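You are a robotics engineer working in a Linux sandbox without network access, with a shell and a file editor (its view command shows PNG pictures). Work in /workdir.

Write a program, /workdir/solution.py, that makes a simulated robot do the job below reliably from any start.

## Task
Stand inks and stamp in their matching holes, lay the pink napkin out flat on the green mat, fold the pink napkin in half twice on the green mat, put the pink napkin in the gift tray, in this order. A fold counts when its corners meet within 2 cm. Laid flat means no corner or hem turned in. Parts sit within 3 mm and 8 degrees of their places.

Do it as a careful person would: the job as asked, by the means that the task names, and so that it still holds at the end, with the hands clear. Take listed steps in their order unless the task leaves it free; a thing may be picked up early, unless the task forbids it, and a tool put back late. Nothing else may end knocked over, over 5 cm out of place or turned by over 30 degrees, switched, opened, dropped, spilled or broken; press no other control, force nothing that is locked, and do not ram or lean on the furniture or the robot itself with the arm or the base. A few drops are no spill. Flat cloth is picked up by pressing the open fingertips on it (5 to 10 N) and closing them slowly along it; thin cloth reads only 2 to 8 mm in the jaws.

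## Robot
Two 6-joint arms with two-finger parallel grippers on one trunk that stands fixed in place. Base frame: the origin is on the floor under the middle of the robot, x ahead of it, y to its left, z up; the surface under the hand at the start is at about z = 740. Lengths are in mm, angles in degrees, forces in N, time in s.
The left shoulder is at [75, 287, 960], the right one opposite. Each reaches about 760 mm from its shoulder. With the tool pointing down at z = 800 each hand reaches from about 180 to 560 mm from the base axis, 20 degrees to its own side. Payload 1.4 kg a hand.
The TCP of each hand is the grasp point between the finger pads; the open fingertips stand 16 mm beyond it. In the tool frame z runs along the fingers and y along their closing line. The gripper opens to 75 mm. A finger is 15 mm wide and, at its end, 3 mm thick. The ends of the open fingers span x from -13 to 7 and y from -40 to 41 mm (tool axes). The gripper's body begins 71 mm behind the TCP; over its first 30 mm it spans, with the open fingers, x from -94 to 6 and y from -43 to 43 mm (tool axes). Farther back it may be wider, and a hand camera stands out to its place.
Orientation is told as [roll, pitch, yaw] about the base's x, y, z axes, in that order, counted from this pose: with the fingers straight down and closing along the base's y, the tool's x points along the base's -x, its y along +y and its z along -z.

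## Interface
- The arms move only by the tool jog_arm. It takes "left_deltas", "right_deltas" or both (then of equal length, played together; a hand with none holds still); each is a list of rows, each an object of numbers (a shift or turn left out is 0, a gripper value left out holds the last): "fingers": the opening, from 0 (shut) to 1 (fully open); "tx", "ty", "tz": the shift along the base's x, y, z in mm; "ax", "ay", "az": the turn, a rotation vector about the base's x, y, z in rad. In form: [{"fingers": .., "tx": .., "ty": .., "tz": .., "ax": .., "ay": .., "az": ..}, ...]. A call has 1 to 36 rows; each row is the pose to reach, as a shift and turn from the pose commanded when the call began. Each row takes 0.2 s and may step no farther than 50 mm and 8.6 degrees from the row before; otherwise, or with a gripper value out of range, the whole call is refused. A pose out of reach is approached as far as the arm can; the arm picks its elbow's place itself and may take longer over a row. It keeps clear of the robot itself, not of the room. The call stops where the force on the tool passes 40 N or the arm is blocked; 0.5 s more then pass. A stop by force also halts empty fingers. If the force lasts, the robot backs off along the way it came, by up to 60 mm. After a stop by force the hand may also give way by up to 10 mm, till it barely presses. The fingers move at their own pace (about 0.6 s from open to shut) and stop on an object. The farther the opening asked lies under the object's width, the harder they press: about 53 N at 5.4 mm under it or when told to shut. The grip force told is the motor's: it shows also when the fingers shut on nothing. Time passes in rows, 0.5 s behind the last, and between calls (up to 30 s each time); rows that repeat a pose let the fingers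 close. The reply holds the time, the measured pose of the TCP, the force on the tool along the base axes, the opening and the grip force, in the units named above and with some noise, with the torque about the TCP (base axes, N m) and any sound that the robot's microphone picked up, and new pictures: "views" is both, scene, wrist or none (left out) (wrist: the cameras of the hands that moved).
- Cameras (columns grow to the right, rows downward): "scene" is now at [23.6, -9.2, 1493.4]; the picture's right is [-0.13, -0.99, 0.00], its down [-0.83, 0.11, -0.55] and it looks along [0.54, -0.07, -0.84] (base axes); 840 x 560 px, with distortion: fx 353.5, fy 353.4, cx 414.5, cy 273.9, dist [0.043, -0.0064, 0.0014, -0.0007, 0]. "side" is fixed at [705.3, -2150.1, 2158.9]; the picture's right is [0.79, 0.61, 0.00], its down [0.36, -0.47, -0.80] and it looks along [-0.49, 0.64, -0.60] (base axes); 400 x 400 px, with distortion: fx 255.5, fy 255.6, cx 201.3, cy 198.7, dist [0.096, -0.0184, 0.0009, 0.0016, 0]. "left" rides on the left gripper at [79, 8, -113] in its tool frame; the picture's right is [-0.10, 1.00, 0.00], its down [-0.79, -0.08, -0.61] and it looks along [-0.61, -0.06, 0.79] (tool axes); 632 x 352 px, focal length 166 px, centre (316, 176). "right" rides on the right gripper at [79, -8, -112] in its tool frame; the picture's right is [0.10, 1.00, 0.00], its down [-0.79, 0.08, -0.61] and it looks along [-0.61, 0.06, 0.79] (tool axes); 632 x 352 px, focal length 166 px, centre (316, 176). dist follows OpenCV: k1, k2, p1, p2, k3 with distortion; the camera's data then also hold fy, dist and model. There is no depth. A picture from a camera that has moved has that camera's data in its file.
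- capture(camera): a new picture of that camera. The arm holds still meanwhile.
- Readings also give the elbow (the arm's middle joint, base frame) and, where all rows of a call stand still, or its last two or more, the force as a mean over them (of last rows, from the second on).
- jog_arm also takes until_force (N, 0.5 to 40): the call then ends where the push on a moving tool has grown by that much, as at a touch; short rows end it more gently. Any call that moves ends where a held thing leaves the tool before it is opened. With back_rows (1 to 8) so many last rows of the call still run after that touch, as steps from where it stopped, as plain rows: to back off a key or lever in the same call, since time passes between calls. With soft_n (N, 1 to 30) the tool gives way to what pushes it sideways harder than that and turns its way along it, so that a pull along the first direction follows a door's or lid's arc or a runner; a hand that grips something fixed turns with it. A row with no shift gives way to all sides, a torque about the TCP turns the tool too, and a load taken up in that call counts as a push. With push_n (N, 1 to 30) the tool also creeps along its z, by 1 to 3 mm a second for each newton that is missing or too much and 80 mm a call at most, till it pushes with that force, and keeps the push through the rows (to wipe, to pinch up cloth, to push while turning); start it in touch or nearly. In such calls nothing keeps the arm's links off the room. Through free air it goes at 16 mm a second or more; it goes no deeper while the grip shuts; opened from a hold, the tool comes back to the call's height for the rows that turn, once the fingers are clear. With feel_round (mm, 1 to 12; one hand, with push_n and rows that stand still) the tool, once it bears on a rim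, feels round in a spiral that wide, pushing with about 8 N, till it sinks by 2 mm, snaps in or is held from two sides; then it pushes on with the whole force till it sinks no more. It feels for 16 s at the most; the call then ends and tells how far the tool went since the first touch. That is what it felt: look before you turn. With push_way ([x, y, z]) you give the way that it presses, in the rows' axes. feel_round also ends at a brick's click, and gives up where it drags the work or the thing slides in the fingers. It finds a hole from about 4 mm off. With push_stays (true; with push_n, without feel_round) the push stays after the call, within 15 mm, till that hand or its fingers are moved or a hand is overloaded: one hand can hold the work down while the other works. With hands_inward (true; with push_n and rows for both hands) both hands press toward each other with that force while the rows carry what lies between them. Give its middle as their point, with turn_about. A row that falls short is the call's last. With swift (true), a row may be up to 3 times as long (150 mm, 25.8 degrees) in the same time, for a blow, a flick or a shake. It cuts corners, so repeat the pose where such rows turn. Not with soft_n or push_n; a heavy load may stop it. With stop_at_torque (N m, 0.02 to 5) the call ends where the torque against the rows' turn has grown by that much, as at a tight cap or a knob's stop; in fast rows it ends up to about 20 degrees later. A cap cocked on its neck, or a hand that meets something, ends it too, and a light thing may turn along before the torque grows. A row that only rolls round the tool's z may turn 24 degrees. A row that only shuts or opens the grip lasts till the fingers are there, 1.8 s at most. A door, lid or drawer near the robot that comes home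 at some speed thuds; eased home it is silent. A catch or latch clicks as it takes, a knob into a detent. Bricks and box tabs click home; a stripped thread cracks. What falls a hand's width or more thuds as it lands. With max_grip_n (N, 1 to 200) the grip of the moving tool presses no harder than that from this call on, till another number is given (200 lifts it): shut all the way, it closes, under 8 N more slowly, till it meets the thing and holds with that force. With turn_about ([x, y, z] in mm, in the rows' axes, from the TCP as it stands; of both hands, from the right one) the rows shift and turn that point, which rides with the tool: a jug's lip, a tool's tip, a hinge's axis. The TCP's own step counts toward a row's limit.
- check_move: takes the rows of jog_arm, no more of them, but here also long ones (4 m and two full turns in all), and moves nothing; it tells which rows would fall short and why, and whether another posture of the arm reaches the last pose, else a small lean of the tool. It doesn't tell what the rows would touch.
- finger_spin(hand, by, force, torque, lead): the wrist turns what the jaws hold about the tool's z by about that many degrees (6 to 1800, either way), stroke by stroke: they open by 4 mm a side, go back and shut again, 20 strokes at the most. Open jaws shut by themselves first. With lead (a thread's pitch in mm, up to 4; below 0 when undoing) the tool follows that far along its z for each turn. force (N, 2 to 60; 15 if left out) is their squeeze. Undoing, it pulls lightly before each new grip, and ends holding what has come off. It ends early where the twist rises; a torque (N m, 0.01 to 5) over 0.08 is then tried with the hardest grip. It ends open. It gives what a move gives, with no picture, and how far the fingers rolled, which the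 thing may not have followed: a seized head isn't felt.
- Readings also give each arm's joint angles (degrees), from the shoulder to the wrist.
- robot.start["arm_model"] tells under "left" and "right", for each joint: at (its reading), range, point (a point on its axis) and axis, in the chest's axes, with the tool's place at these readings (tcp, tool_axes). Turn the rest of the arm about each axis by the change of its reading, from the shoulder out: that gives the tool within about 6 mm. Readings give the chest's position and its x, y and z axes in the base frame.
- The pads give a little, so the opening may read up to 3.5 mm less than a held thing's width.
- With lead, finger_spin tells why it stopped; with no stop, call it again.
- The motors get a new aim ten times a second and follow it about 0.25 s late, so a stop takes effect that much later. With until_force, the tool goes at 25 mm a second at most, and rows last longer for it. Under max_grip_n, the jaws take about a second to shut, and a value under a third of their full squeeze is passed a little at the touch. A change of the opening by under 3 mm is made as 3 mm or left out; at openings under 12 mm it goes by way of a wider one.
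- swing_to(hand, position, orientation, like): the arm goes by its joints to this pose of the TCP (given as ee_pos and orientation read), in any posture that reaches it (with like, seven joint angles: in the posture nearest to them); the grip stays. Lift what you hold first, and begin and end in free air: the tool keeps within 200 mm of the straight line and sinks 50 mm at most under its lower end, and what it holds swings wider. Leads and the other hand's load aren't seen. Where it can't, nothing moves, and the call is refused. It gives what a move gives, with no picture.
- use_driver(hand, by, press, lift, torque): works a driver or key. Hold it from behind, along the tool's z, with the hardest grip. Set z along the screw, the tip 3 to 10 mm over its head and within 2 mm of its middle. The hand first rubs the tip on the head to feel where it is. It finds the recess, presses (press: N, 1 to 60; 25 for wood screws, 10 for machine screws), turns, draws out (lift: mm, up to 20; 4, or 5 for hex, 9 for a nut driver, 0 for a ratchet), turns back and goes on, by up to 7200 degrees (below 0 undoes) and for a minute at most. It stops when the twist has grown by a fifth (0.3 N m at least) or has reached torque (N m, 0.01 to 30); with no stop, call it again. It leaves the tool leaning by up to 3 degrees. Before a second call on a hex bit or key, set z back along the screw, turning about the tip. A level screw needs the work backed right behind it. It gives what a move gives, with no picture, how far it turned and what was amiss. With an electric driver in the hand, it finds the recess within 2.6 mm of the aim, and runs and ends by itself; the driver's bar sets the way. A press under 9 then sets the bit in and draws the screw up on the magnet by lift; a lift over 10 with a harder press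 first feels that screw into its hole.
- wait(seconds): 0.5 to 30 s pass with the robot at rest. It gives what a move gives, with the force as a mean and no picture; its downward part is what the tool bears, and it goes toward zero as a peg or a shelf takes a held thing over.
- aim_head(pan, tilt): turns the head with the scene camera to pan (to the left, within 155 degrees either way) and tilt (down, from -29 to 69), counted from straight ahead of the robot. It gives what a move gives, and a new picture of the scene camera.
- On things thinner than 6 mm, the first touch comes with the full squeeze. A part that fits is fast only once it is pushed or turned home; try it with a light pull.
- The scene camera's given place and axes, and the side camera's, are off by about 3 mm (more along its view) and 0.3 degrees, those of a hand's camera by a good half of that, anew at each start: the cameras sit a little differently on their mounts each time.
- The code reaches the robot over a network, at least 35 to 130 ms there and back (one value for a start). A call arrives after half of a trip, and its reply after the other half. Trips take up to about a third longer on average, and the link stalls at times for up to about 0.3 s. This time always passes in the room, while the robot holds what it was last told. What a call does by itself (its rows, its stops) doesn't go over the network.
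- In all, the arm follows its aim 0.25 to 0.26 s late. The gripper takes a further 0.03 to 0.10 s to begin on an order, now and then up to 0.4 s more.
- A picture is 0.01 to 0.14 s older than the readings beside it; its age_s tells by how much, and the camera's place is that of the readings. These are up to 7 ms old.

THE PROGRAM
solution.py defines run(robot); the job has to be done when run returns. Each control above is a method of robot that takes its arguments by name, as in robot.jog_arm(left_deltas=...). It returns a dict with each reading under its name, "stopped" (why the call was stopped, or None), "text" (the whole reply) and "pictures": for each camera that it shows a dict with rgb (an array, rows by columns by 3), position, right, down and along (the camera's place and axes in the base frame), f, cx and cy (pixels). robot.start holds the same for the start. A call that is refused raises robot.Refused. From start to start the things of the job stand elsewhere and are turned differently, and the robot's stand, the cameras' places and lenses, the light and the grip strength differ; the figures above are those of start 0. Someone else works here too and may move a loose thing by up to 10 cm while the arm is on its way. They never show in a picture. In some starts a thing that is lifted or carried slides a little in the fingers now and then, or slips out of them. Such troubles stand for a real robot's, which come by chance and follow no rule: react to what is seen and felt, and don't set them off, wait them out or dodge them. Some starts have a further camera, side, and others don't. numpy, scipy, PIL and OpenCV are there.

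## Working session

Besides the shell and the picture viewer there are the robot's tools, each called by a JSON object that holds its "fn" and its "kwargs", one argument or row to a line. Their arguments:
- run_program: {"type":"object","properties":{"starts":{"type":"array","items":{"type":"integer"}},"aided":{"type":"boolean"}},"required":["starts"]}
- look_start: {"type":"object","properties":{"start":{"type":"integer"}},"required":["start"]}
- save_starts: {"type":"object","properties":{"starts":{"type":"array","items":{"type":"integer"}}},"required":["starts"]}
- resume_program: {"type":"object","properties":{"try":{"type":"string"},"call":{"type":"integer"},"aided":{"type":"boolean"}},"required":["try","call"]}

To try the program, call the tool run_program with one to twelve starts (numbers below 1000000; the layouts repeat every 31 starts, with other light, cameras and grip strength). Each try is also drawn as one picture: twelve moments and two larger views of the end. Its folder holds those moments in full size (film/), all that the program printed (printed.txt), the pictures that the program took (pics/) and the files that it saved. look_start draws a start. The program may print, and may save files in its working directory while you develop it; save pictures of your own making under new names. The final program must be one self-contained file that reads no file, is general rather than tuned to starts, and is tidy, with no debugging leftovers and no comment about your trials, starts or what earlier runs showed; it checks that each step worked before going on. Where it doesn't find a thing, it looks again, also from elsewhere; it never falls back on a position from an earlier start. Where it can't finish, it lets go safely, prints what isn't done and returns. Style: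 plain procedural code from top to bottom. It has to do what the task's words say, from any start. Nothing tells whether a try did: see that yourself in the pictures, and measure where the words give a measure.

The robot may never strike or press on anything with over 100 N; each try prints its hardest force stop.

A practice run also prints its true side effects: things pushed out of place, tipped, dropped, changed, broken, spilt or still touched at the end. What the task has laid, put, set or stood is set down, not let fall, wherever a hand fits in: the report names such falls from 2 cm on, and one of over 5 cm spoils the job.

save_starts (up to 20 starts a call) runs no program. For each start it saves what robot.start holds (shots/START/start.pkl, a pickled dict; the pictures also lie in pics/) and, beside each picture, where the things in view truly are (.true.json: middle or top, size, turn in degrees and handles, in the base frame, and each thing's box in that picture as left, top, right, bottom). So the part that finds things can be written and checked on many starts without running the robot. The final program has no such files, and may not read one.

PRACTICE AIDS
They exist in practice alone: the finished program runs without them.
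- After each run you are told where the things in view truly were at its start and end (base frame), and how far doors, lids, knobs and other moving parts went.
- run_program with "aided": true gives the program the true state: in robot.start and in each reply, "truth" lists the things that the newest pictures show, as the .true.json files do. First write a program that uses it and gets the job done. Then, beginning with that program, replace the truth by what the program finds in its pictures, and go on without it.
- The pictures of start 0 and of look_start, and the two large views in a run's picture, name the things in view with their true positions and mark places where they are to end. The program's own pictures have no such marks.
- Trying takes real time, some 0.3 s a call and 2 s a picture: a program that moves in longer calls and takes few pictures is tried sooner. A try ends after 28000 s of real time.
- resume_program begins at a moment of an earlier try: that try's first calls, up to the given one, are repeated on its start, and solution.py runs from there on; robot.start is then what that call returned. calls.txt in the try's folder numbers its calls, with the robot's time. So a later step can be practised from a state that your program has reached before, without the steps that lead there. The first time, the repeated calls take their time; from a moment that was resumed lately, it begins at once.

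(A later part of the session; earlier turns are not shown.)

```bash
cd /workdir; cat dev/p4_cloth.py
```

```text
# ---------------------------------------------------------------- seeing the napkin

NAPKIN = 312.0
CLOTH_Z = 744.0


def resampled(line, spacing=2.0):
    closed = np.vstack([line, line[:1]])
    run = np.r_[0, np.cumsum(np.linalg.norm(np.diff(closed, axis=0), axis=1))]
    return np.stack([np.interp(np.arange(0, run[-1], spacing), run, closed[:, k]) for k in (0, 1)], 1)


def napkin_outline(pic, mat, z=CLOTH_Z):
    """The napkin's outline at a height, anticlockwise with a point every 2 mm, or None."""
    low = mat[:2] + [-300, -640]
    cells = low + 2.0 * np.moveaxis(np.indices((350, 600)), 0, -1)
    pixels = project(pic, np.dstack([cells, np.full(cells.shape[:2], z)]))
    mask = ((sample(likeness(pic, 'pink'), pixels) > 0.5) & in_picture(pic, pixels)).astype(np.uint8)
    mask = cv2.morphologyEx(cv2.morphologyEx(mask, cv2.MORPH_CLOSE, square(3)), cv2.MORPH_OPEN, square(3))
    line = max(cv2.findContours(mask, cv2.RETR_EXTERNAL, cv2.CHAIN_APPROX_NONE)[0], key=cv2.contourArea, default=None)
    if line is None or cv2.contourArea(line) < 1000:
        return None
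    line = low + 2.0 * line[:, 0, ::-1]
    line = resampled(gaussian_filter1d(line, 1.5, axis=0, mode='wrap')[::1 if area(line) > 0 else -1])
    outward = unit(np.roll(line, -2, 0) - np.roll(line, 2, 0))[:, ::-1] * [1, -1]
    offsets = np.arange(-7, 7.1, 1.0)
    scans = line[:, None] + outward[:, None] * offsets[:, None]
    colours = sample(smooth(pic, 0.7) / pic['white'], project(pic, np.dstack([scans, np.full(scans.shape[:2], z)])))
    pinkness = colours @ [1, -2, 1]
    fall = pinkness[:, :-4] - pinkness[:, 4:]
    weights = np.maximum(fall - 0.6 * fall.max(1, keepdims=True), 0) + 1e-9
    shifts = gaussian_filter1d(weights @ offsets[2:-2] / weights.sum(1), 1.5, mode='wrap')
    return resampled(line + outward * shifts[:, None])


def area(line):
    return cv2.contourArea(np.float32(line), True)


def depth_in(line, points):
    """How far points lie inside an outline."""
    line = np.float32(line[::2])
    return np.array([cv2.pointPolygonTest(line, (float(x), float(y)), True) for x, y in points[:, :2]])


def corner_at(line, index):
    """The corner near a point of the outline: its tip, its angle, its two edges' ways and how far they run straight."""
    line = np.roll(line, -index, 0)
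    ways, middles, runs = [], [], []
    for edge in (line, line[::-1]):
        middle = edge[4:22].mean(0)
        way = np.linalg.svd(edge[4:22] - middle)[2][0]
        way *= np.sign(way @ (middle - line[0]))
        run = 22
        while run < min(170, len(edge) // 2):
            chord = unit(edge[run] - edge[4])
            if np.abs((edge[4:run] - edge[4]) @ [chord[1], -chord[0]]).max() > 4:
                break
            run += 1
        ways, middles, runs = ways + [way], middles + [middle], runs + [2.0 * run]
    angle = (heading(ways[1]) - heading(ways[0])) % 360
    tip = line[0]
    if 50 < angle < 130:
        tip = middles[0] + ways[0] * np.linalg.solve(np.c_[ways[0], -ways[1]], middles[1] - middles[0])[0]
    return {'tip': tip, 'angle': angle, 'ways': ways, 'runs': runs, 'blunt': np.linalg.norm(line - tip, axis=1).min(),
            'index': index}


def corners_of(line):
    """All corners that stick out of the outline."""
    ahead, behind = unit(np.roll(line, -12, 0) - line), unit(line - np.roll(line, 12, 0))
    turn = np.degrees(np.arctan2(behind[:, 0] * ahead[:, 1] - behind[:, 1] * ahead[:, 0], (ahead * behind).sum(1)))
    peaks = np.flatnonzero((turn == maximum_filter1d(turn, 21, mode='wrap')) & (turn > min(35, turn.max() - 1)))
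    return [corner_at(line, index) for index in peaks]


def doubt(corner):
    """How unlike a flat corner of the napkin a corner of its outline is."""
    return abs(corner['angle'] - 90) + 3 * max(corner['blunt'] - 3, 0) + sum(max(90 - run, 0) for run in corner['runs']) / 4


def four_corners(line):
    """Where the four straight sides that fit an outline meet, anticlockwise from the far right."""
    box = cv2.boxPoints(cv2.minAreaRect(np.float32(line))).astype(float)
    box = box[np.argsort([(heading(corner - box.mean(0)) + 90) % 360 for corner in box])]
    sides = []
    for start, end in zip(box, np.roll(box, -1, 0)):
        along, inward = to_frame(np.r_[start, np.radians(heading(end - start))], line).T
        size, breadth = np.linalg.norm(end - start), inward.max()
        near = line[(np.abs(along - size / 2) < 0.38 * size) & (inward < breadth / 4)]
        sides.append(cv2.fitLine(np.float32(near if len(near) > 5 else [start, end]), cv2.DIST_HUBER, 2, 0.01, 0.01).reshape(2, 2))
    return np.array([b + v * np.linalg.solve(np.c_[u, -v], b - a)[1] for (u, a), (v, b) in zip(np.roll(sides, 1, 0), sides)])


def frame_of(corners):
    ahead = unit(corners[0] + corners[1] - corners[2] - corners[3])
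    left = unit(corners[1] + corners[2] - corners[0] - corners[3])
    return np.r_[corners.mean(0), np.radians(heading(ahead + [left[1], -left[0]]))]


def roughness(line):
    """By how many mm the worst corner, hem or side of an outline falls short of the flat napkin's."""
    corners = four_corners(line)
    dent = depth_in(resampled(corners), line).max()
    blunt = np.linalg.norm(line[:, None] - corners, axis=2).min(0).max()
    notch = depth_in(resampled(cv2.convexHull(np.float32(line))[:, 0]), line).max()
    short = NAPKIN - np.linalg.norm(corners - np.roll(corners, 1, 0), axis=1).min()
    return max(dent, 0.7 * blunt, notch, 0.7 * short, NAPKIN - area(line) / NAPKIN)


def look_at_napkin(S, sides=tuple(SIDES), z=CLOTH_Z):
    """Takes these hands out of the way and gives the napkin's outline."""
    withdraw(S, sides)
    pic = head_picture(S)
    line = napkin_outline(pic, S['mat'], z)
    keep(S, dict(pic, line=line), S.get('tag', ''))  #DEV
    naplog(S.get('tag', ''))  #DEV
    if line is None:
        raise Trouble('the napkin is not in view')
    return line


# ---------------------------------------------------------------- handling the napkin

def stance(S, side, xy, yaw, opening):
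    """The cost and the lean with which a hand that faces yaw can press its fingertips on the table at a point."""
    points, best = hand_points(opening), (np.inf, None)
    for lean in sorted(range(-15, 55, 3), key=lambda lean: abs(lean - 4)):
        cost = abs(lean - 4) / 3
        if cost < best[0]:
            low, high = (tips_at(at(xy, MAT_Z + z), tool(yaw, lean)) for z in (-14, 60))
            spare = min(margin(S, side, *low), margin(S, side, *high))
            if spare > 3:
                gap = min(room(S, side, low, points), room(S, side, high, points))
                best = min(best, (cost + 0.6 * max(12 - spare, 0) + max(8 - gap, 0) + 20 * max(-gap, 0), lean),
                           key=lambda entry: entry[0])
    return best


def bite_near(S, side, line, target, opening=34.0, inset=13.0):
    """The best (cost, point, yaw, lean) for pinching near a target with both fingertips on the napkin."""
    bearing = heading(target - arm_base(side))
    spots = target + grid(np.arange(-56, 57, 4), np.arange(-56, 57, 4))
    spots = spots[depth_in(line, spots) > inset]
    best = (np.inf, None, None, None)
    for turn in sorted(range(-90, 91, 15), key=abs):
        half = toward(bearing + turn + 90) * opening / 2
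        good = spots[np.minimum(depth_in(line, spots + half), depth_in(line, spots - half)) > inset]
        if len(good):
            spot = good[np.linalg.norm(good - target, axis=1).argmin()]
            cost = np.linalg.norm(spot - target) / 2 + abs(turn) / 10
            if cost < best[0]:
                effort, lean = stance(S, side, spot, bearing + turn, opening)
                best = min(best, (cost + effort, spot, bearing + turn, lean), key=lambda entry: entry[0])
    return best


def pressing(S, side, pose, force):
    """The pose to aim at so that the fingertips press straight down with a force where this pose puts them."""
    q = joints_for(S, side, *pose)
    heights = [p[2] + TIP * R[2, 2] for p, R in (forward(side, q + change) for change in 1e-3 * np.eye(7, 6))]
    return true_pose(side, S['model'][side], q - force * (np.array(heights[:6]) - heights[6]) / STIFFNESS)


def over(bites, height):
    """The poses that have the fingertips at a height over the mat at each (point, yaw, lean[, roll])."""
    return {side: tips_at(at(xy, MAT_Z + height), tool(*angles)) for side, (xy, *angles) in bites.items()}


def come_down(S, bites, opening, height=10.0):
    """Brings the open fingertips to just above the cloth.  False if they did not get there."""
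    for side, pose in over(bites, 70).items():
        if np.linalg.norm(pose[0] - S['aim'][side][0]) > 70 and not travel(S, side, pose, fingers={side: opening}):
            return False
    if not (move(S, over(bites, 35), hold=1, fingers=dict.fromkeys(bites, opening)) and move(S, over(bites, height), step=15, hold=1)):
        return False
    settle(S, bites, 2, 3)
    return True


def press(S, bites, force):
    return move(S, {side: [pose, pressing(S, side, pose, force)] for side, pose in over(bites, 0).items()}, step=10, hold=2)


def press_at(S, bites, force):
    """Presses the open fingertips on the cloth, and sets them down anew where they have come to stand amiss."""
    aims = dict(bites)
    for count in range(4):
        while not press(S, aims, force) and force > 12:
            force *= 0.85
        misses = {side: tips(S, side) - xy for side, (xy, *_) in bites.items()}
        amiss = [side for side in bites if (np.abs(to_frame(np.r_[0, 0, np.radians(bites[side][1])], misses[side])) > [4.5, 2.2]).any()]
        S['misses'] = (S['misses'] if count else []) + [[to_frame(np.r_[0, 0, np.radians(bites[side][1])], misses[side]).round().astype(int).tolist() for side in bites]]  #DEV
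        if not amiss or count == 3:
            return
        move(S, over(aims, 9), step=10, hold=1)
        aims.update({side: (aims[side][0] - 0.7 * misses[side], *aims[side][1:]) for side in amiss})
        move(S, over(aims, 9), hold=1)


def pinch(S, bites, opening=34.0, force=6.0, lift=28.0):
    """Presses the open fingertips on the cloth at each (point, yaw, lean), shuts them and lifts a little."""
    if not come_down(S, bites, opening):
        return False
    press_at(S, bites, force)
    for _ in range(3):
        steps = {side: np.maximum(width(S, side) - 5 * np.arange(1, round(opening / 5) + 1), 0) for side in bites}
        if grip(S, {side: np.where(step < 4, 0, step) for side, step in steps.items()}, rows=round(opening / 5)):
            break
        press(S, bites, force)
    move(S, {side: [pose, over(bites, lift)[side]] for side, pose in over(bites, 4).items()}, step=12, hold=1)
    say('pinch', [(side[0], np.r_[tuple(b)].round().astype(int).tolist()) for side, b in bites.items()], S['misses'], [width(S, side) for side in bites])  #DEV
    return all(holds_cloth(S, side) for side in bites)


def holds_cloth(S, side):
    return 0.9 < width(S, side) < 22


def tips(S, side):
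    p, R = hand(S, side)
    return (p + TIP * R[:, 2])[:2]


def aloft(S, side, xy, z, yaw=None, lean=2, roll=0):
    """The pose with the fingertips at a point, or as near to it as the arm reaches."""
    xy = np.array(xy[:2], float)
    while not (found := reaching(S, side, at(xy, z), yaw, lean, 6, roll)):
        xy -= 5 * unit(xy - arm_base(side) - 450 * unit(xy - arm_base(side)))
    return tips_at(at(xy, z), tool(*found, roll))


def frames_round(S, turns):
    return grid(np.arange(230, 720, 5), S['mat'][1] + np.arange(-420, 150, 5), np.radians(turns))


def in_frames(frames, points):
    """The same points laid out in each of many frames."""
    c, s = np.cos(frames[:, 2:]), np.sin(frames[:, 2:])
    u, v = np.array(points, float).T
    return np.dstack([frames[:, :1] + c * u - s * v, frames[:, 1:2] + s * u + c * v])


def oblong(back, front, half):
    return np.array([(back, -half), (front, -half), (front, half), (back, half)], float)


def best_frame(S, frames, footprint, reaches, on_mat=0.0, extra=0.0):
    """Of these frames, the one where a footprint is clear of the tray and these (side, point, limit) are in reach."""
    covered = in_frames(frames, resampled(np.array(footprint, float), 25))
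    gaps = off_tray(S, covered)
    cost = extra + 2 * np.maximum(S['mat'][:2] + [-205, -420] - covered, 0).max((1, 2))
    cost += on_mat * np.maximum(np.abs(to_frame(S['mat'], in_frames(frames, footprint))) - MAT_SIZE / 2 + 25, 0).max(1).sum(1)
    cost += 0.3 * np.maximum(25 - gaps.min(1), 0) ** 2 + 40 * (gaps < 1).sum(1)
    for side, point, limit in reaches:
        point = in_frames(frames, [point])[:, 0]
        far = np.linalg.norm(point - arm_base(side), axis=1)
        cost += np.maximum(far - limit, 0) ** 2 / 100 + np.maximum(260 - far, 0) + np.maximum(265 - point[:, 0], 0)
    return frames[cost.argmin()]


def lay(S, frame, length, holds, slack=0.0, brush=0.0):
    """Lifts the held napkin clear and lays it down so that it trails from the frame's origin along its x.

    holds gives each hand's (y in the frame, yaw, roll).  Two hands part by up to slack more, till the napkin is taut.
    With brush, the lower edge is first trailed that far the other way, so that what is turned up there falls open.
    """
    def point(side, ahead):
        return from_frame(frame, [ahead, holds[side][0] + np.sign(holds[side][0]) * wider], 0)[:2]

    def stage(ahead, z):
        return {side: aloft(S, side, point(side, ahead), z, yaw, 2, roll) for side, (_, yaw, roll) in holds.items()}

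    def follow(stages, hold):
        return move(S, {side: [poses[side] for poses in stages] for side in holds}, step=26, hold=hold)

    top, run, wider = MAT_Z + length + 12, length + 90, 0.0
    while run > length and not all(point(side, run)[0] > max(250, S['mat'][0] - 200)
                                   and reaching(S, side, at(point(side, run), top), yaw, 2, 6, roll)
                                   for side, (_, yaw, roll) in holds.items()):
        run -= 5
    start, rise = stage(run - brush, top), {}
    for side, (_, _, roll) in holds.items():
        (p, R), (far, turned) = S['aim'][side], start[side]
        spot, R_half = between((p + TIP * R[:, 2], R), (far + TIP * turned[:, 2], turned), 0.4)
        half_way = aloft(S, side, spot, MAT_Z + max(0.65 * length, 150), heading(R_half[:, 0]) + 180, 2, roll)
        rise[side] = [(p + UP * 50, R), half_way, start[side]][0 if p[2] < top else 2:]
    if not move(S, rise, step=32, hold=3):
        return False
    if brush: say('before brush', nap().astype(int).tolist())  #DEV
    if brush and not follow([stage(run - share * brush, top - drop) for share, drop in ((1, 35), (0.55, 90), (0.25, 90), (0, 0))], 3):
        return False
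    settle(S, holds, 4, 1)
    for _ in range(int(slack / 7)):
        wider += 7
        move(S, stage(run, top), hold=1)
        settle(S, holds, 4, 1)
        lack = (np.linalg.norm(point('left', run) - point('right', run)) - np.linalg.norm(tips(S, 'left') - tips(S, 'right'))) / 2
        if lack > 7:
            wider -= lack
            break
    naplog('up run %d wider %d' % (run, wider))  #DEV
    late = 0.6 * (run - length)
    stages = [stage(late + (run - late) * share, MAT_Z + 24 + (top - MAT_Z - 24) * share) for share in (0.8, 0.6, 0.4, 0.2, 0)]
    return follow(stages + [stage(0, MAT_Z + 16)], 1) and all(holds_cloth(S, side) for side in holds)


def release(S, sides=tuple(SIDES), opening=40.0, height=6.0):
    """Lets go of the napkin on the table.  What still hangs from a hand is first brought down over the mat."""
    def heights(z):
        return {side: (at(S['aim'][side][0], z - TIP * S['aim'][side][1][2, 2]), S['aim'][side][1]) for side in sides}

    empty = [side for side in sides if width(S, side) > 22]
    withdraw(S, empty)
    sides = [side for side in sides if side not in empty]
    if any(hand(S, side)[0][2] > MAT_Z + 75 for side in sides):
        spots = {side: S['mat'][:2] + [-30, -80 + 100 * SIDES[side] * (len(sides) - 1)] for side in sides}
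        move(S, {side: [aloft(S, side, spot, z) for z in (max(S['aim'][side][0][2], 900), 800)] for side, spot in spots.items()}, step=28)
    if sides:
        move(S, heights(MAT_Z + height), step=14, hold=1)
        grip(S, dict.fromkeys(sides, opening))
        move(S, heights(MAT_Z + 70), step=22)


# ---------------------------------------------------------------- laying the napkin out flat

def trail_from_corner(S, line):
    """Lays the napkin along its diagonal from a corner in the right hand.  Gives the outline, or None."""
    options = [(doubt(corner) / 2, corner['tip']) for corner in corners_of(line)]
    for count in range(2):
        bites = [(cost + 15 * S['dice'].random(), bite_near(S, 'right', line, target))
                 for cost, target in sorted(options, key=lambda option: option[0])[:5]]
        cost, (effort, *bite) = min(bites, key=lambda entry: entry[0] + entry[1][0])
        if effort == np.inf:
            return None
        frame = best_frame(S, frames_round(S, np.arange(40, 101, 10)), [(0, 0), (260, -130), (430, 0), (260, 150)],
                           [('right', (0, 0), 350), ('right', (490, 0), 590), ('left', (270, -60), 500)])
        if not (pinch(S, {'right': bite}) and lay(S, frame, 400, {'right': (0, None, 0)})):
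            return None
        S['tag'] = 'kite'  #DEV
        line = look_at_napkin(S, ['left'])
        far = np.linalg.norm(line - tips(S, 'right'), axis=1)
        say('kite', frame, far.max())  #DEV
        if far.max() > 330 or count:
            return line
        release(S)
        options = [(0, line[far.argmax()])]


def open_out(S, line):
    """Keeps one corner in the right hand while the left hand works its way to the next, laying the napkin from both."""
    line, dropped = trail_from_corner(S, line), None
    for _ in range(3):
        if line is None or not holds_cloth(S, 'right'):
            return
        held, options = tips(S, 'right'), []
        axis = np.r_[held, np.radians(heading(line[np.linalg.norm(line - held, axis=1).argmax()] - held))]
        for corner in corners_of(line):
            ahead, aside = to_frame(axis, line[corner['index']])
            if ahead > 100 and abs(aside) > 25 and (dropped is None or np.linalg.norm(corner['tip'] - dropped) > 110):
                effort, *bite = bite_near(S, 'left', line, corner['tip'])
                cost = effort + abs(np.hypot(ahead, aside) - 285) / 2 + doubt(corner) / 4 - min(abs(aside), 100) / 4
                options.append((cost, bite))
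                say('shoulder', line[corner['index']], round(ahead), round(aside), round(corner['angle']), round(min(effort, 999)), round(min(cost, 999)))  #DEV
        cost, bite = min(options, key=lambda option: option[0], default=(np.inf, None))
        if cost == np.inf:
            return
        if pinch(S, {'left': bite}):
            frame = best_frame(S, frames_round(S, [180]), [(0, -160), (300, -210), (320, 150), (0, 160)],
                               [('left', (0, -140), 600), ('right', (0, 140), 600), ('left', (370, -140), 520)])
            half = np.linalg.norm(tips(S, 'left') - tips(S, 'right')) / 2
            say('lay', frame, half)  #DEV
            if not lay(S, frame, 290, {side: (sign * (10 - min(half, 140)), 0, 0) for side, sign in SIDES.items()}, 70):
                return
            dropped = tips(S, 'left')
        release(S, ['left'])
        S['tag'] = 'chord'  #DEV
        line = look_at_napkin(S, ['left'])
        if area(line) > 0.75 * NAPKIN ** 2 or best_edge(line)[0] < 45:
            return


def best_edge(line):
    """The (doubt, left corner, right corner) of the near or far edge of the napkin that lies most open."""
    best = (np.inf, None, None)
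    for first, second in itertools.permutations(corners_of(line), 2):
        chord = second['tip'] - first['tip']
        stretch = np.roll(line, -first['index'], 0)[:(second['index'] - first['index']) % len(line)]
        bulge = np.abs((stretch - first['tip']) @ unit([chord[1], -chord[0]])).max()
        cost = doubt(first) + doubt(second) + abs(np.linalg.norm(chord) - NAPKIN) + 2 * max(bulge - 5, 0)
        if abs(chord[1]) > 0.7 * np.linalg.norm(chord) and cost < best[0]:
            best = (cost, second['tip'], first['tip']) if chord[1] > 0 else (cost, first['tip'], second['tip'])
    return best


def flat_place(S, way):
    """The frame for the flat napkin, toward the mat's far (1) or near (-1) edge."""
    frames = grid([S['mat'][0] + 24 * way], S['mat'][1] + np.arange(-130, 60, 4), np.radians([-6, -3, 0, 3, 6]))
    return best_frame(S, frames, oblong(-157, 157, 157), [(side, (0, 135 * sign), 450) for side, sign in SIDES.items()],
                      4.0, 200 * np.abs(frames[:, 2]))


def spread(S, line, left, right):
    """Takes the napkin by two neighbouring corners and lays it out on the mat."""
    opening, inset = 36.0, 14.0
    along = unit(left - right)
    ahead = np.array([along[1], -along[0]])
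    way = np.sign((line.mean(0) - left) @ ahead)
    bites = {}
    for side, corner in (('left', left), ('right', right)):
        spot = corner + (way * inset - 2) * ahead - SIDES[side] * (opening / 2 + inset + 1) * along
        for _ in range(15):
            if depth_in(line, spot + 2 * ahead + np.outer([-1, 1], along) * opening / 2).min() > inset - 2:
                break
            spot = spot + 2 * (way * ahead - SIDES[side] * along)
        effort, lean = stance(S, side, spot, heading(ahead), opening)
        if effort > 60:
            return False
        bites[side] = spot, heading(ahead), lean
    half = np.linalg.norm(bites['left'][0] - bites['right'][0]) / 2
    place = flat_place(S, -way)
    start = from_frame(place, [way * (inset - NAPKIN / 2), 0], 0)
    frame = np.r_[np.clip(start[0], 270, 660), start[1], place[2] + np.radians(90 - 90 * way)]
    yaw = np.degrees(place[2])
    say('spread', way, frame, half)  #DEV
    holds = {side: (sign * way * half, yaw, 0) for side, sign in SIDES.items()}
    if not (pinch(S, bites, opening) and lay(S, frame, NAPKIN - inset, holds, brush=140)):
        return True

    def poses(out, z, force=0):
        spots = {side: from_frame(frame, [0, sign * way * (half + out)], 0) for side, sign in SIDES.items()}
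        return {side: pressing(S, side, aloft(S, side, spot, MAT_Z + z, yaw), force) for side, spot in spots.items()}

    move(S, poses(-4, 0, 2), step=8, hold=1)
    move(S, poses(20, 0, 2), step=4.4, fingers=dict.fromkeys(SIDES, np.linspace(0, opening + 4, 7)[1:]), hold=2)
    move(S, poses(20, 60), step=20)
    return True


def pull_smooth(S, line):
    """Presses on the two leading corners and slides the napkin along the mat, which draws it smooth."""
    corners = four_corners(line)
    now = frame_of(corners)
    way = 1 if now[0] < S['mat'][0] else -1
    goal = flat_place(S, way)
    bites, ends = {}, {}
    for side, sign in SIDES.items():
        spot = to_frame(now, corners[{(1, -1): 0, (1, 1): 1, (-1, 1): 2, (-1, -1): 3}[way, sign]]) - [way * 30, sign * 38]
        start, end = from_frame(now, spot, 0)[:2], from_frame(goal, spot + [0, sign * 8], 0)[:2]
        options = []
        for yaw in -sign * np.array([0, 25, 50, 75]):
            (cost, lean), (later, leaned) = stance(S, side, start, yaw, 24), stance(S, side, end, yaw, 24)
            options.append((cost + later + abs(yaw) / 10, yaw, lean, leaned))
        cost, yaw, lean, leaned = min(options, key=lambda option: option[0])
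        if cost > 100:
            return False
        bites[side], ends[side] = (start, yaw, lean), (end, yaw, leaned)
    say('pull', way, now, goal, bites)  #DEV
    if come_down(S, bites, 24) and press(S, bites, 4):
        move(S, {side: pressing(S, side, pose, 4) for side, pose in over(ends, 0).items()}, step=8, hold=2)
        say('pulled', [np.r_[tips(S, side) - ends[side][0], S['reply'][side + '_force'][2]] for side in SIDES])  #DEV
        lifted = {side: hand(S, side) for side in SIDES}
        move(S, {side: [(p + UP * 3, R), (p + UP * 50, R)] for side, (p, R) in lifted.items()}, step=18)
    return True


def middle_bites(S, line):
    """Bites for both hands, facing each other, at the ends of the flat napkin's middle line; None if out of reach."""
    corners = four_corners(line)
    ends = {'left': (corners[1] + corners[2]) / 2, 'right': (corners[0] + corners[3]) / 2}
    bites = {}
    for side, sign in SIDES.items():
        inward = sign * unit(ends['right'] - ends['left'])
        spot = ends[side] + 20 * inward
        effort, lean = stance(S, side, spot, heading(inward), 34)
        if effort > 30:
            return None
        bites[side] = spot, heading(inward), lean
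    return bites


def lay_flat(S):
    """Works on the napkin till it lies flat on the mat, ready for folding.  Gives its outline."""
    pulls, spreads = 0, []
    for count in range(45):
        line = look_at_napkin(S)
        opened = area(line) > 0.8 * NAPKIN ** 2
        rough = roughness(line) if opened else np.inf
        edge = best_edge(line)
        in_vain = len(spreads) > 3 or (len(spreads) > 1 and 32 < rough > spreads[-1] - 8)
        say('RESULT', S.get('tag'), flat_errors(S), 'edge', round(min(edge[0], 999)), 'area %.3f rough %.1f' % (area(line) / 312 ** 2, rough))  #DEV
        if rough < min(6.5 + pulls + count / 20, 9.5) and off_rim(S['mat'], line).max() < 0 and middle_bites(S, line):
            return line
        if (rough < 32 and spreads and pulls < (3 if rough < 12 else 2) and np.linalg.norm(line.mean(0) - flat_place(S, 0)[:2]) < 90
                and pull_smooth(S, line)):
            pulls += 1
            S['tag'] = 'pull'  #DEV
        elif edge[0] < (200 if opened else 70) and not in_vain and spread(S, line, *edge[1:]):
            pulls, spreads = 0, spreads + [min(rough, 999)]
            S['tag'] = 'spread'  #DEV
        else:
            open_out(S, line)
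            pulls, spreads = 0, []
            S['tag'] = 'open'  #DEV
        release(S)
    raise Trouble('the napkin does not come to lie flat')
```

```bash
cd /workdir; cat dev/p5_fold.py dev/p7_main.py dev/harness.py dev/explib.py dev/build.py dev/bv.sh dev/log.sh
```

```text
# ---------------------------------------------------------------- folding the napkin

# The way of the fingertips in laying the hanging napkin down for each fold, as (distance still to go, height).
FIRST_DESCENT = ((240, 168), (135, 122), (45, 26), (0, 14))
SECOND_DESCENT = ((245, 170), (235, 144), (115, 108), (40, 32), (0, 14))


def strung(S, frame, ahead, height, holds):
    """Poses of both hands abreast in a frame, with the fingers trailing along its x as far as reach demands.

    holds gives each hand's (y in the frame, yaw in the frame, lean, least trail); with a trail of 0 they may also lead.
    """
    poses = {}
    for side, (aside, turn, lean, trail) in holds.items():
        point, yaw = from_frame(frame, [ahead, aside], MAT_Z + height), np.degrees(frame[2]) + turn
        best = -np.inf
        for roll in np.arange(trail, 65, 4) if trail else sorted(range(-48, 49, 4), key=abs):
            pose = tips_at(point, tool(yaw, lean, -np.sign(turn) * roll))
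            if (spare := margin(S, side, *pose)) > best:
                best, poses[side] = spare, pose
            if spare > 6:
                break
    return poses


def sweep(S, stages, **options):
    """Leads both hands through these poses.  False if they were stopped or lost the napkin."""
    return (move(S, {side: [poses[side] for poses in stages] for side in SIDES}, **options)
            and all(holds_cloth(S, side) for side in SIDES))


def abreast(left, right):
    """The frame that has these points on its y axis, and half their distance."""
    return np.r_[(left + right) / 2, np.radians(heading(left - right) - 90)], np.linalg.norm(left - right) / 2


def laying_frame(S, wish, turns, descent, footprint, holds):
    """The frame near a wished (x, y, turn) in which both hands can lay the hanging napkin down on the mat."""
    frames, points = grid(np.arange(320, 501, 20), S['mat'][1] + np.arange(-120, 151, 15), np.radians(turns)), hand_points(4)
    costs = np.linalg.norm(frames[:, :2] - wish[:2], axis=1) / 5 + np.abs(np.degrees(frames[:, 2]) - wish[2])
    costs += [sum(min(strain(S, side, pose, points), 200) for stage in (descent[0], descent[-1])
                  for side, pose in strung(S, frame, *stage, holds).items()) for frame in frames]
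    return best_frame(S, frames, footprint, [], 4.0, costs)


def lay_doubled(S, start, frame, descent, holds, later):
    """Lifts the napkin in one frame, changes to the later holds and lays it down to trail along another frame's x."""
    ahead, height = descent[0]
    goal = np.r_[from_frame(frame, [ahead, 0], 0)[:2], frame[2]]
    stages = []
    for share in np.linspace(0, 1, 7):
        now = {side: np.add(holds[side], np.subtract(later[side], holds[side]) * [share, share, share, 0]) for side in SIDES}
        stages.append(strung(S, start + (goal - start) * share, 0, height + 8 * (1 - share), now))
    if not (sweep(S, stages[:1], step=24) and sweep(S, stages[1:] + [strung(S, frame, ahead, height, later)], step=26, turn=5, hold=3)):
        return False
    settle(S, SIDES, 4, 1)
    say('hanging', to_frame(frame, corners(S)).T.round().tolist(), nap()[:, 2] - 742, [width(S, side) for side in SIDES])  #DEV
    path = [np.add(a, np.subtract(b, a) * share) for a, b in zip(descent, descent[1:]) for share in (0.5, 1)]
    S['last'] = frame  #DEV
    return sweep(S, [strung(S, frame, ahead, height, later) for ahead, height in path], step=26, hold=2)


def napkin_end(pic, spot, yaw, way):
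    """How far the napkin reaches to the left (way 1) or right (-1) of a hand at a spot, in that hand's picture."""
    reach = np.arange(80, 186)
    points = from_frame(np.r_[spot, np.radians(yaw)], grid(range(-8, 9, 4), way * reach), CLOTH_Z + 1)
    pinkness = (sample(smooth(pic, 0.7) / pic['white'], project(pic, points)) @ [1, -2, 1]).reshape(-1, len(reach)).mean(0)
    fall = pinkness[:-4] - pinkness[4:]
    weights = np.maximum(fall - 0.6 * fall.max(), 0) + 1e-9
    return weights @ reach[2:-2] / weights.sum()


def centred(S, bites):
    """The bites, moved to just midway between the napkin's ends as each hand's own camera sees them."""
    result = dict(bites)
    if come_down(S, bites, 34, 20):
        for side, (spot, yaw, lean) in bites.items():
            pic = hand_picture(S, side)
            left, right = napkin_end(pic, spot, yaw, 1), napkin_end(pic, spot, yaw, -1)
            keep(S, pic, 'centre'); say('centred', side, round(left, 1), round(right, 1))  #DEV
            if abs(left + right - NAPKIN - 6) < 22 and abs(left - right) < 20:
                result[side] = spot + toward(yaw + 90) * (left - right) / 2, yaw, lean
    return result


def fold_once(S, line):
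    """Lifts the flat napkin along its middle line and lays it down doubled, the fold toward the robot."""
    bites = middle_bites(S, line)
    start, half = abreast(bites['left'][0], bites['right'][0])
    holds = {side: (sign * (half + 6), -90 * sign, bites[side][2], 0) for side, sign in SIDES.items()}
    later = {side: hold[:3] + (40,) for side, hold in holds.items()}
    frame = laying_frame(S, (340, 0, 0), [0], FIRST_DESCENT, oblong(-10, 140, 142), later)
    say('fold once', frame, half, to_frame(start, corners(S)).T.round().tolist(), nap()[:, 2] - 742)  #DEV
    if pinch(S, centred(S, bites)):
        lay_doubled(S, start, frame, FIRST_DESCENT, holds, later)


def fold_again(S, line):
    """Lifts the doubled napkin along its short middle line, turns it and lays it down in four layers.

    A pinch takes only the upper layer.  So the left hand pinches the closed side and draws it back, which raises a fin
    of both layers along the middle line, and leans aside for the right hand to take that fin by its faces.
    """
    corners = four_corners(line)
    far, near = (corners[0] + corners[1]) / 2, (corners[2] + corners[3]) / 2
    yaw = heading(far - near)
    pull, rear = 20, 14
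    first, spots = near + 18 * toward(yaw), {'left': near + (18 - pull) * toward(yaw), 'right': far - (26 + pull) * toward(yaw)}
    leans = {'left': stance(S, 'left', first, yaw, 34)[1], 'right': stance(S, 'right', spots['right'], yaw, 56)[1]}
    if None in leans.values():
        return
    start, half = abreast(spots['left'], spots['right'])
    aside, rolled = (half, -90, leans['left'] + rear, -52), (-half, -90, leans['right'], 52)
    later = {'left': (half + 2, -90, 24, 46), 'right': (-half - 2, -55, -10, 46)}
    frame = laying_frame(S, (380, -30, -20), [-20], SECOND_DESCENT, oblong(-10, 135, 75), later)
    a = nap()  #DEV
    def log(t): say(t, (to_frame(start, nap()) - to_frame(start, a)).T.round().astype(int).tolist(), (nap()[:, 2] - 742).astype(int), [width(S, side) for side in SIDES])  #DEV
    say('fold again', frame * [1, 1, 57.3], round(half), leans, 'start', to_frame(start, corners_true(S)).T.round().astype(int).tolist(), (nap()[:, 2] - 742).astype(int))  #DEV
    if not pinch(S, centred(S, {'left': (first, yaw, leans['left'])}), lift=30):
        return
    log('pinched')  #DEV
    for share in (0.5, 1):
        move(S, over({'left': (first - share * pull * toward(yaw), yaw, leans['left'] + share * rear)}, 30), step=8, turn=3, hold=1)
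    log('pulled')  #DEV
    move(S, strung(S, start, 0, 30, {'left': aside}), hold=1)
    settle(S, ['left'], 2, 2)
    log('rolled')  #DEV
    if not come_down(S, {'right': (spots['right'], yaw, leans['right'])}, 58, 9):
        return
    keep(S, hand_picture(S, 'right'), 'fin')  #DEV
    grip(S, {'right': np.linspace(50, 0, 7)}, rows=8)
    pic = hand_picture(S, 'right')
    end = napkin_end(pic, tips(S, 'right') - 10 * toward(yaw), yaw, -1)
    keep(S, pic, 'taken'); log('taken, end %.1f' % end)  #DEV
    if 2 < width(S, 'right') < 14 and abs(end - 130) < 14 and sweep(S, [strung(S, start, 0, 80, {'left': aside, 'right': rolled})]):
        lay_doubled(S, start, frame, SECOND_DESCENT, {'left': (half, -90, max(leans['left'] + rear, 24), 0), 'right': rolled}, later)


def misfit(line, length, breadth):
    """By how many mm an outline differs from an oblong of this size."""
    sides = sorted(cv2.minAreaRect(np.float32(line))[1])
    return max(abs(sides[0] - breadth), abs(sides[1] - length), abs(area(line) - length * breadth) / length)


def fold_twice(S):
    """Lays the napkin flat and folds it twice, beginning anew if a fold turns out badly.  Gives the packet's outline."""
    for _ in range(8):
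        line = lay_flat(S)
        checkpoint(S, 'flat%d' % DEV['calls'])  #DEV
        fold_once(S, line)
        for count in range(4):
            release(S, opening=26, height=14)
            S['tag'] = 'fold%d' % (count + 1)  #DEV
            line = look_at_napkin(S, z=CLOTH_Z + 2)
            judged(S, line)  #DEV
            checkpoint(S, 'folded%d' % DEV['calls'])  #DEV
            if count and misfit(line, 158, 156) < 16 and gaps().max() > 21: break  #DEV
            if count and misfit(line, 158, 156) < 16:
                return line
            if count == 3 or misfit(line, 316, 158) > 14:
                break
            fold_again(S, line)
        if misfit(line, 290, 160) < 45:
            spread(S, line, *four_corners(line)[1::-1])
            release(S)
    raise Trouble('the folds do not come out neatly')


# ---------------------------------------------------------------- the job

def pack_napkin(S, undone):
    """Folds the napkin and puts it in the tray, and carries the tray back to where it stood."""
    for _ in range(3):
        make_room(S)
        line = fold_twice(S)
        checkpoint(S, 'twice%d' % DEV['calls'])  #DEV
        undone[:] = STEPS[3:]
        if put_in_tray(S, line):
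            checkpoint(S, 'in')  #DEV
            break
        undone[:] = STEPS[1:]
        take_out(S)
    else:
        raise Trouble('the napkin does not come to lie neatly in the tray')
    undone[:] = STEPS[4:]
    if not move_tray(S, S['tray home'], 16, loaded=True):
        raise Trouble('the tray cannot be carried back')
    S['tag'] = 'home'  #DEV
    line = look_at_napkin(S, z=CLOTH_Z + 4)
    judged(S, line)  #DEV
    undone[:] = [] if lies_in_tray(S, line) else STEPS[3:4]


STEPS = ['standing the inks and the stamp in their holes', 'laying the napkin flat', 'folding it twice',
         'putting it in the tray', 'leaving the tray in its place']


def run(robot):
    robot = Wrap(robot)  #DEV
    S = begin(robot)
    undone = list(STEPS)
    try:
        get_ready(S)
        checkpoint(S, 'ready')  #DEV
        stand_parts(S)
        checkpoint(S, 'parts')  #DEV
        undone.pop(0)
        pack_napkin(S, undone)
    except (Trouble, robot.Refused) as trouble:
        print('Trouble:', trouble)
        release(S, [side for side in SIDES if 'mat' in S and holds_cloth(S, side)])
    except Exception: print(traceback.format_exc())  #DEV
    withdraw(S)
    print('Not done: ' + '; '.join(undone) if undone else 'Done.')
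    print(' \n' * 1100)  #DEV

# ---- development harness
import pickle, base64, zlib, time
np.set_printoptions(precision=1, suppress=True, linewidth=200)
DEV = {'calls': 0, 'truth': {}, 'n': 0, 'T0': time.time()}
class Wrap:
    def __init__(self, robot):
        self.r = robot; self.start = robot.start; self.Refused = robot.Refused; self.note(robot.start)
    def note(self, rep):
        for t in rep.get('truth', []) or []:
            DEV['truth'][t['name'] + ('_top' if 'top' in t else '')] = t
        if 't' in rep: DEV['t'] = rep['t']
    def __getattr__(self, name):
        def call(**k):
            if time.time() - DEV['T0'] > DEV.get('limit', 3900): DEV['limit'] = 1e9; raise TimeoutError('dev limit')
            DEV['calls'] += 1
            rep = getattr(self.r, name)(**k); self.note(rep)
            odd = [l for l in rep['text'].split('\n') if not l.startswith(('t:', 'left_', 'right_', 'chest', 'head pan', 'left joints allow', 'right joints allow', 'taken', 'hardest', 'stops so far', 'stopped'))]
            if odd: print('NOTE', DEV['calls'], odd)
            return rep
        return call
def nap():
    t = DEV['truth'].get('pink napkin'); return np.array(t['own_corners']) if t else np.zeros((4, 3))
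def say(*a):
    print('[%d %.0fs r%.0f]' % (DEV['calls'], DEV.get('t', 0), time.time() - DEV['T0']), *a)
def naplog(tag):
    t = DEV['truth'].get('pink napkin')
    if t: say(tag, 'open', t['lies_open'], 'top', t['top_z'], np.array(t['own_corners']).astype(int).tolist(), {k: v for k, v in t.items() if k not in ('name', 'centre', 'corners', 'top_z', 'own_corners', 'lies_open', 'box')} or '')
def keep(S, pic, tag=''):
    DEV['n'] += 1
    pickle.dump((pic, dict(DEV['truth']), {s: hand(S, s) for s in SIDES}, {s: width(S, s) for s in SIDES}, S.get('mat')), open('p%03d_%s_%s.pkl' % (DEV['calls'], pic.get('side', 'head'), tag), 'wb'))
    return pic
def checkpoint(S, tag):
    d = {k: v for k, v in S.items() if k not in ('robot', 'reply')}
    pickle.dump((d, DEV['calls'], DEV['truth']), open('ck_%s.pkl' % tag, 'wb')); say('checkpoint', tag)
def restore(robot):
    d, DEV['calls'], DEV['truth'] = pickle.loads(zlib.decompress(base64.b64decode(RESUME)))
    robot = Wrap(robot)
    S = dict(d, robot=robot, reply=robot.start)
    if 't' not in robot.start:
        S['reply'] = robot.wait(seconds=0.5)
    return S
RESUME = None
def leads(S): return {s: np.degrees(S['command'][s] - joints_read(S, s)).round(1).tolist() for s in SIDES}
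NAMES = dict(blue='blue ink bottle', red='red ink bottle', yellow='yellow ink bottle', green='green ink bottle', brown='snowflake stamp')
def truth_error(S, colour, foot):
    T = DEV['truth']
    if NAMES[colour] not in T: return None
    return foot[:2] - T[NAMES[colour]]['centre'][:2] - S['mat'][:2] + T['green mat_top']['top'][:2], T[NAMES[colour]]['tilt']
def truth_hole(colour):
    T = DEV['truth']
    if NAMES[colour] not in T: return None
    t, b = T['gift tray'], T[NAMES[colour]]
    return b['centre'][:2] - from_frame(np.r_[t['centre'][:2], np.radians(t['yaw'])], HOLES[colour], 0)[:2], b['foot_top_z'][0], b['tilt']
def corners(S): return nap()[:,:2]+S['mat'][:2]-DEV['truth'].get('green mat_top',{'top':S['mat']})['top'][:2]

import traceback
def flat_errors(S):
    C=nap()[:,:2];return np.array([np.linalg.norm(C[k]-C[k-1]) for k in range(4)]+[np.linalg.norm(C[0]-C[2]),np.linalg.norm(C[1]-C[3])]).astype(int)
def gaps():
    C=nap();return np.array([np.linalg.norm(C[a]-C[b]) for a,b in ((0,1),(2,3),(1,2),(3,0),(0,2),(1,3))]).astype(int)
def shown(S,tag):
    S['tag']=tag;line=look_at_napkin(S);C=four_corners(line)
    say('RESULT',tag,gaps(),np.linalg.norm(C-np.roll(C,1,0),axis=1).astype(int),np.array(cv2.minAreaRect(np.float32(line))[1]).astype(int),int(area(line)**.5),S.get('F'));return line
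def judged(S,line):
    C=four_corners(line);fr=S.get('last',np.zeros(3))
    say('JUDGE',S['tag'],gaps(),'rect',np.array(sorted(cv2.minAreaRect(np.float32(line))[1])).astype(int),'area',int(area(line)**.5),'sides',np.linalg.norm(C-np.roll(C,1,0),axis=1).astype(int),to_frame(fr,corners(S)).T.round().astype(int).tolist(),(nap()[:,2]-742).astype(int))
corners_true = corners
_stand_parts=stand_parts
def stand_parts(S):
    try: _stand_parts(S)
    except Trouble as t: say('PARTS FAILED',t); S['heap']=[]; withdraw(S)
import sys,base64,zlib,pickle,glob
# build.py exp.py [checkpoint.pkl]
s=''.join(open(f).read() for f in sorted(glob.glob('/workdir/dev/p[0-9]_*.py')))
if sys.argv[1]=='final':
    s=''.join(l for l in s.splitlines(True) if '#DEV' not in l)
else:
    s+=open('/workdir/dev/harness.py').read()+open('/workdir/dev/explib.py').read()
    if len(sys.argv)>2:
        b=open(sys.argv[2],'rb').read()
        s+='RESUME = %r\n'%base64.b64encode(zlib.compress(b)).decode()
        print('resume at call',pickle.loads(b)[1])
    if sys.argv[1]!='dev': s+=open('/workdir/dev/'+sys.argv[1]).read()
compile(s,'solution.py','exec')
open('/workdir/solution.py','w').write(s)
# bv.sh exp ck variant
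python3 /workdir/dev/build.py $1 $2 && echo "VARIANT=$3" >> /workdir/solution.py
# log.sh N : printed lines of the newest run (or run N)
d=$(ls -d /workdir/runs/${1:-}*_start* | tail -1); echo $d; grep -v '^ *$' $d/printed.txt | sed 's/array//g; s/, dtype=float32//g; s/  */ /g' | cut -c1-${2:-200}
```

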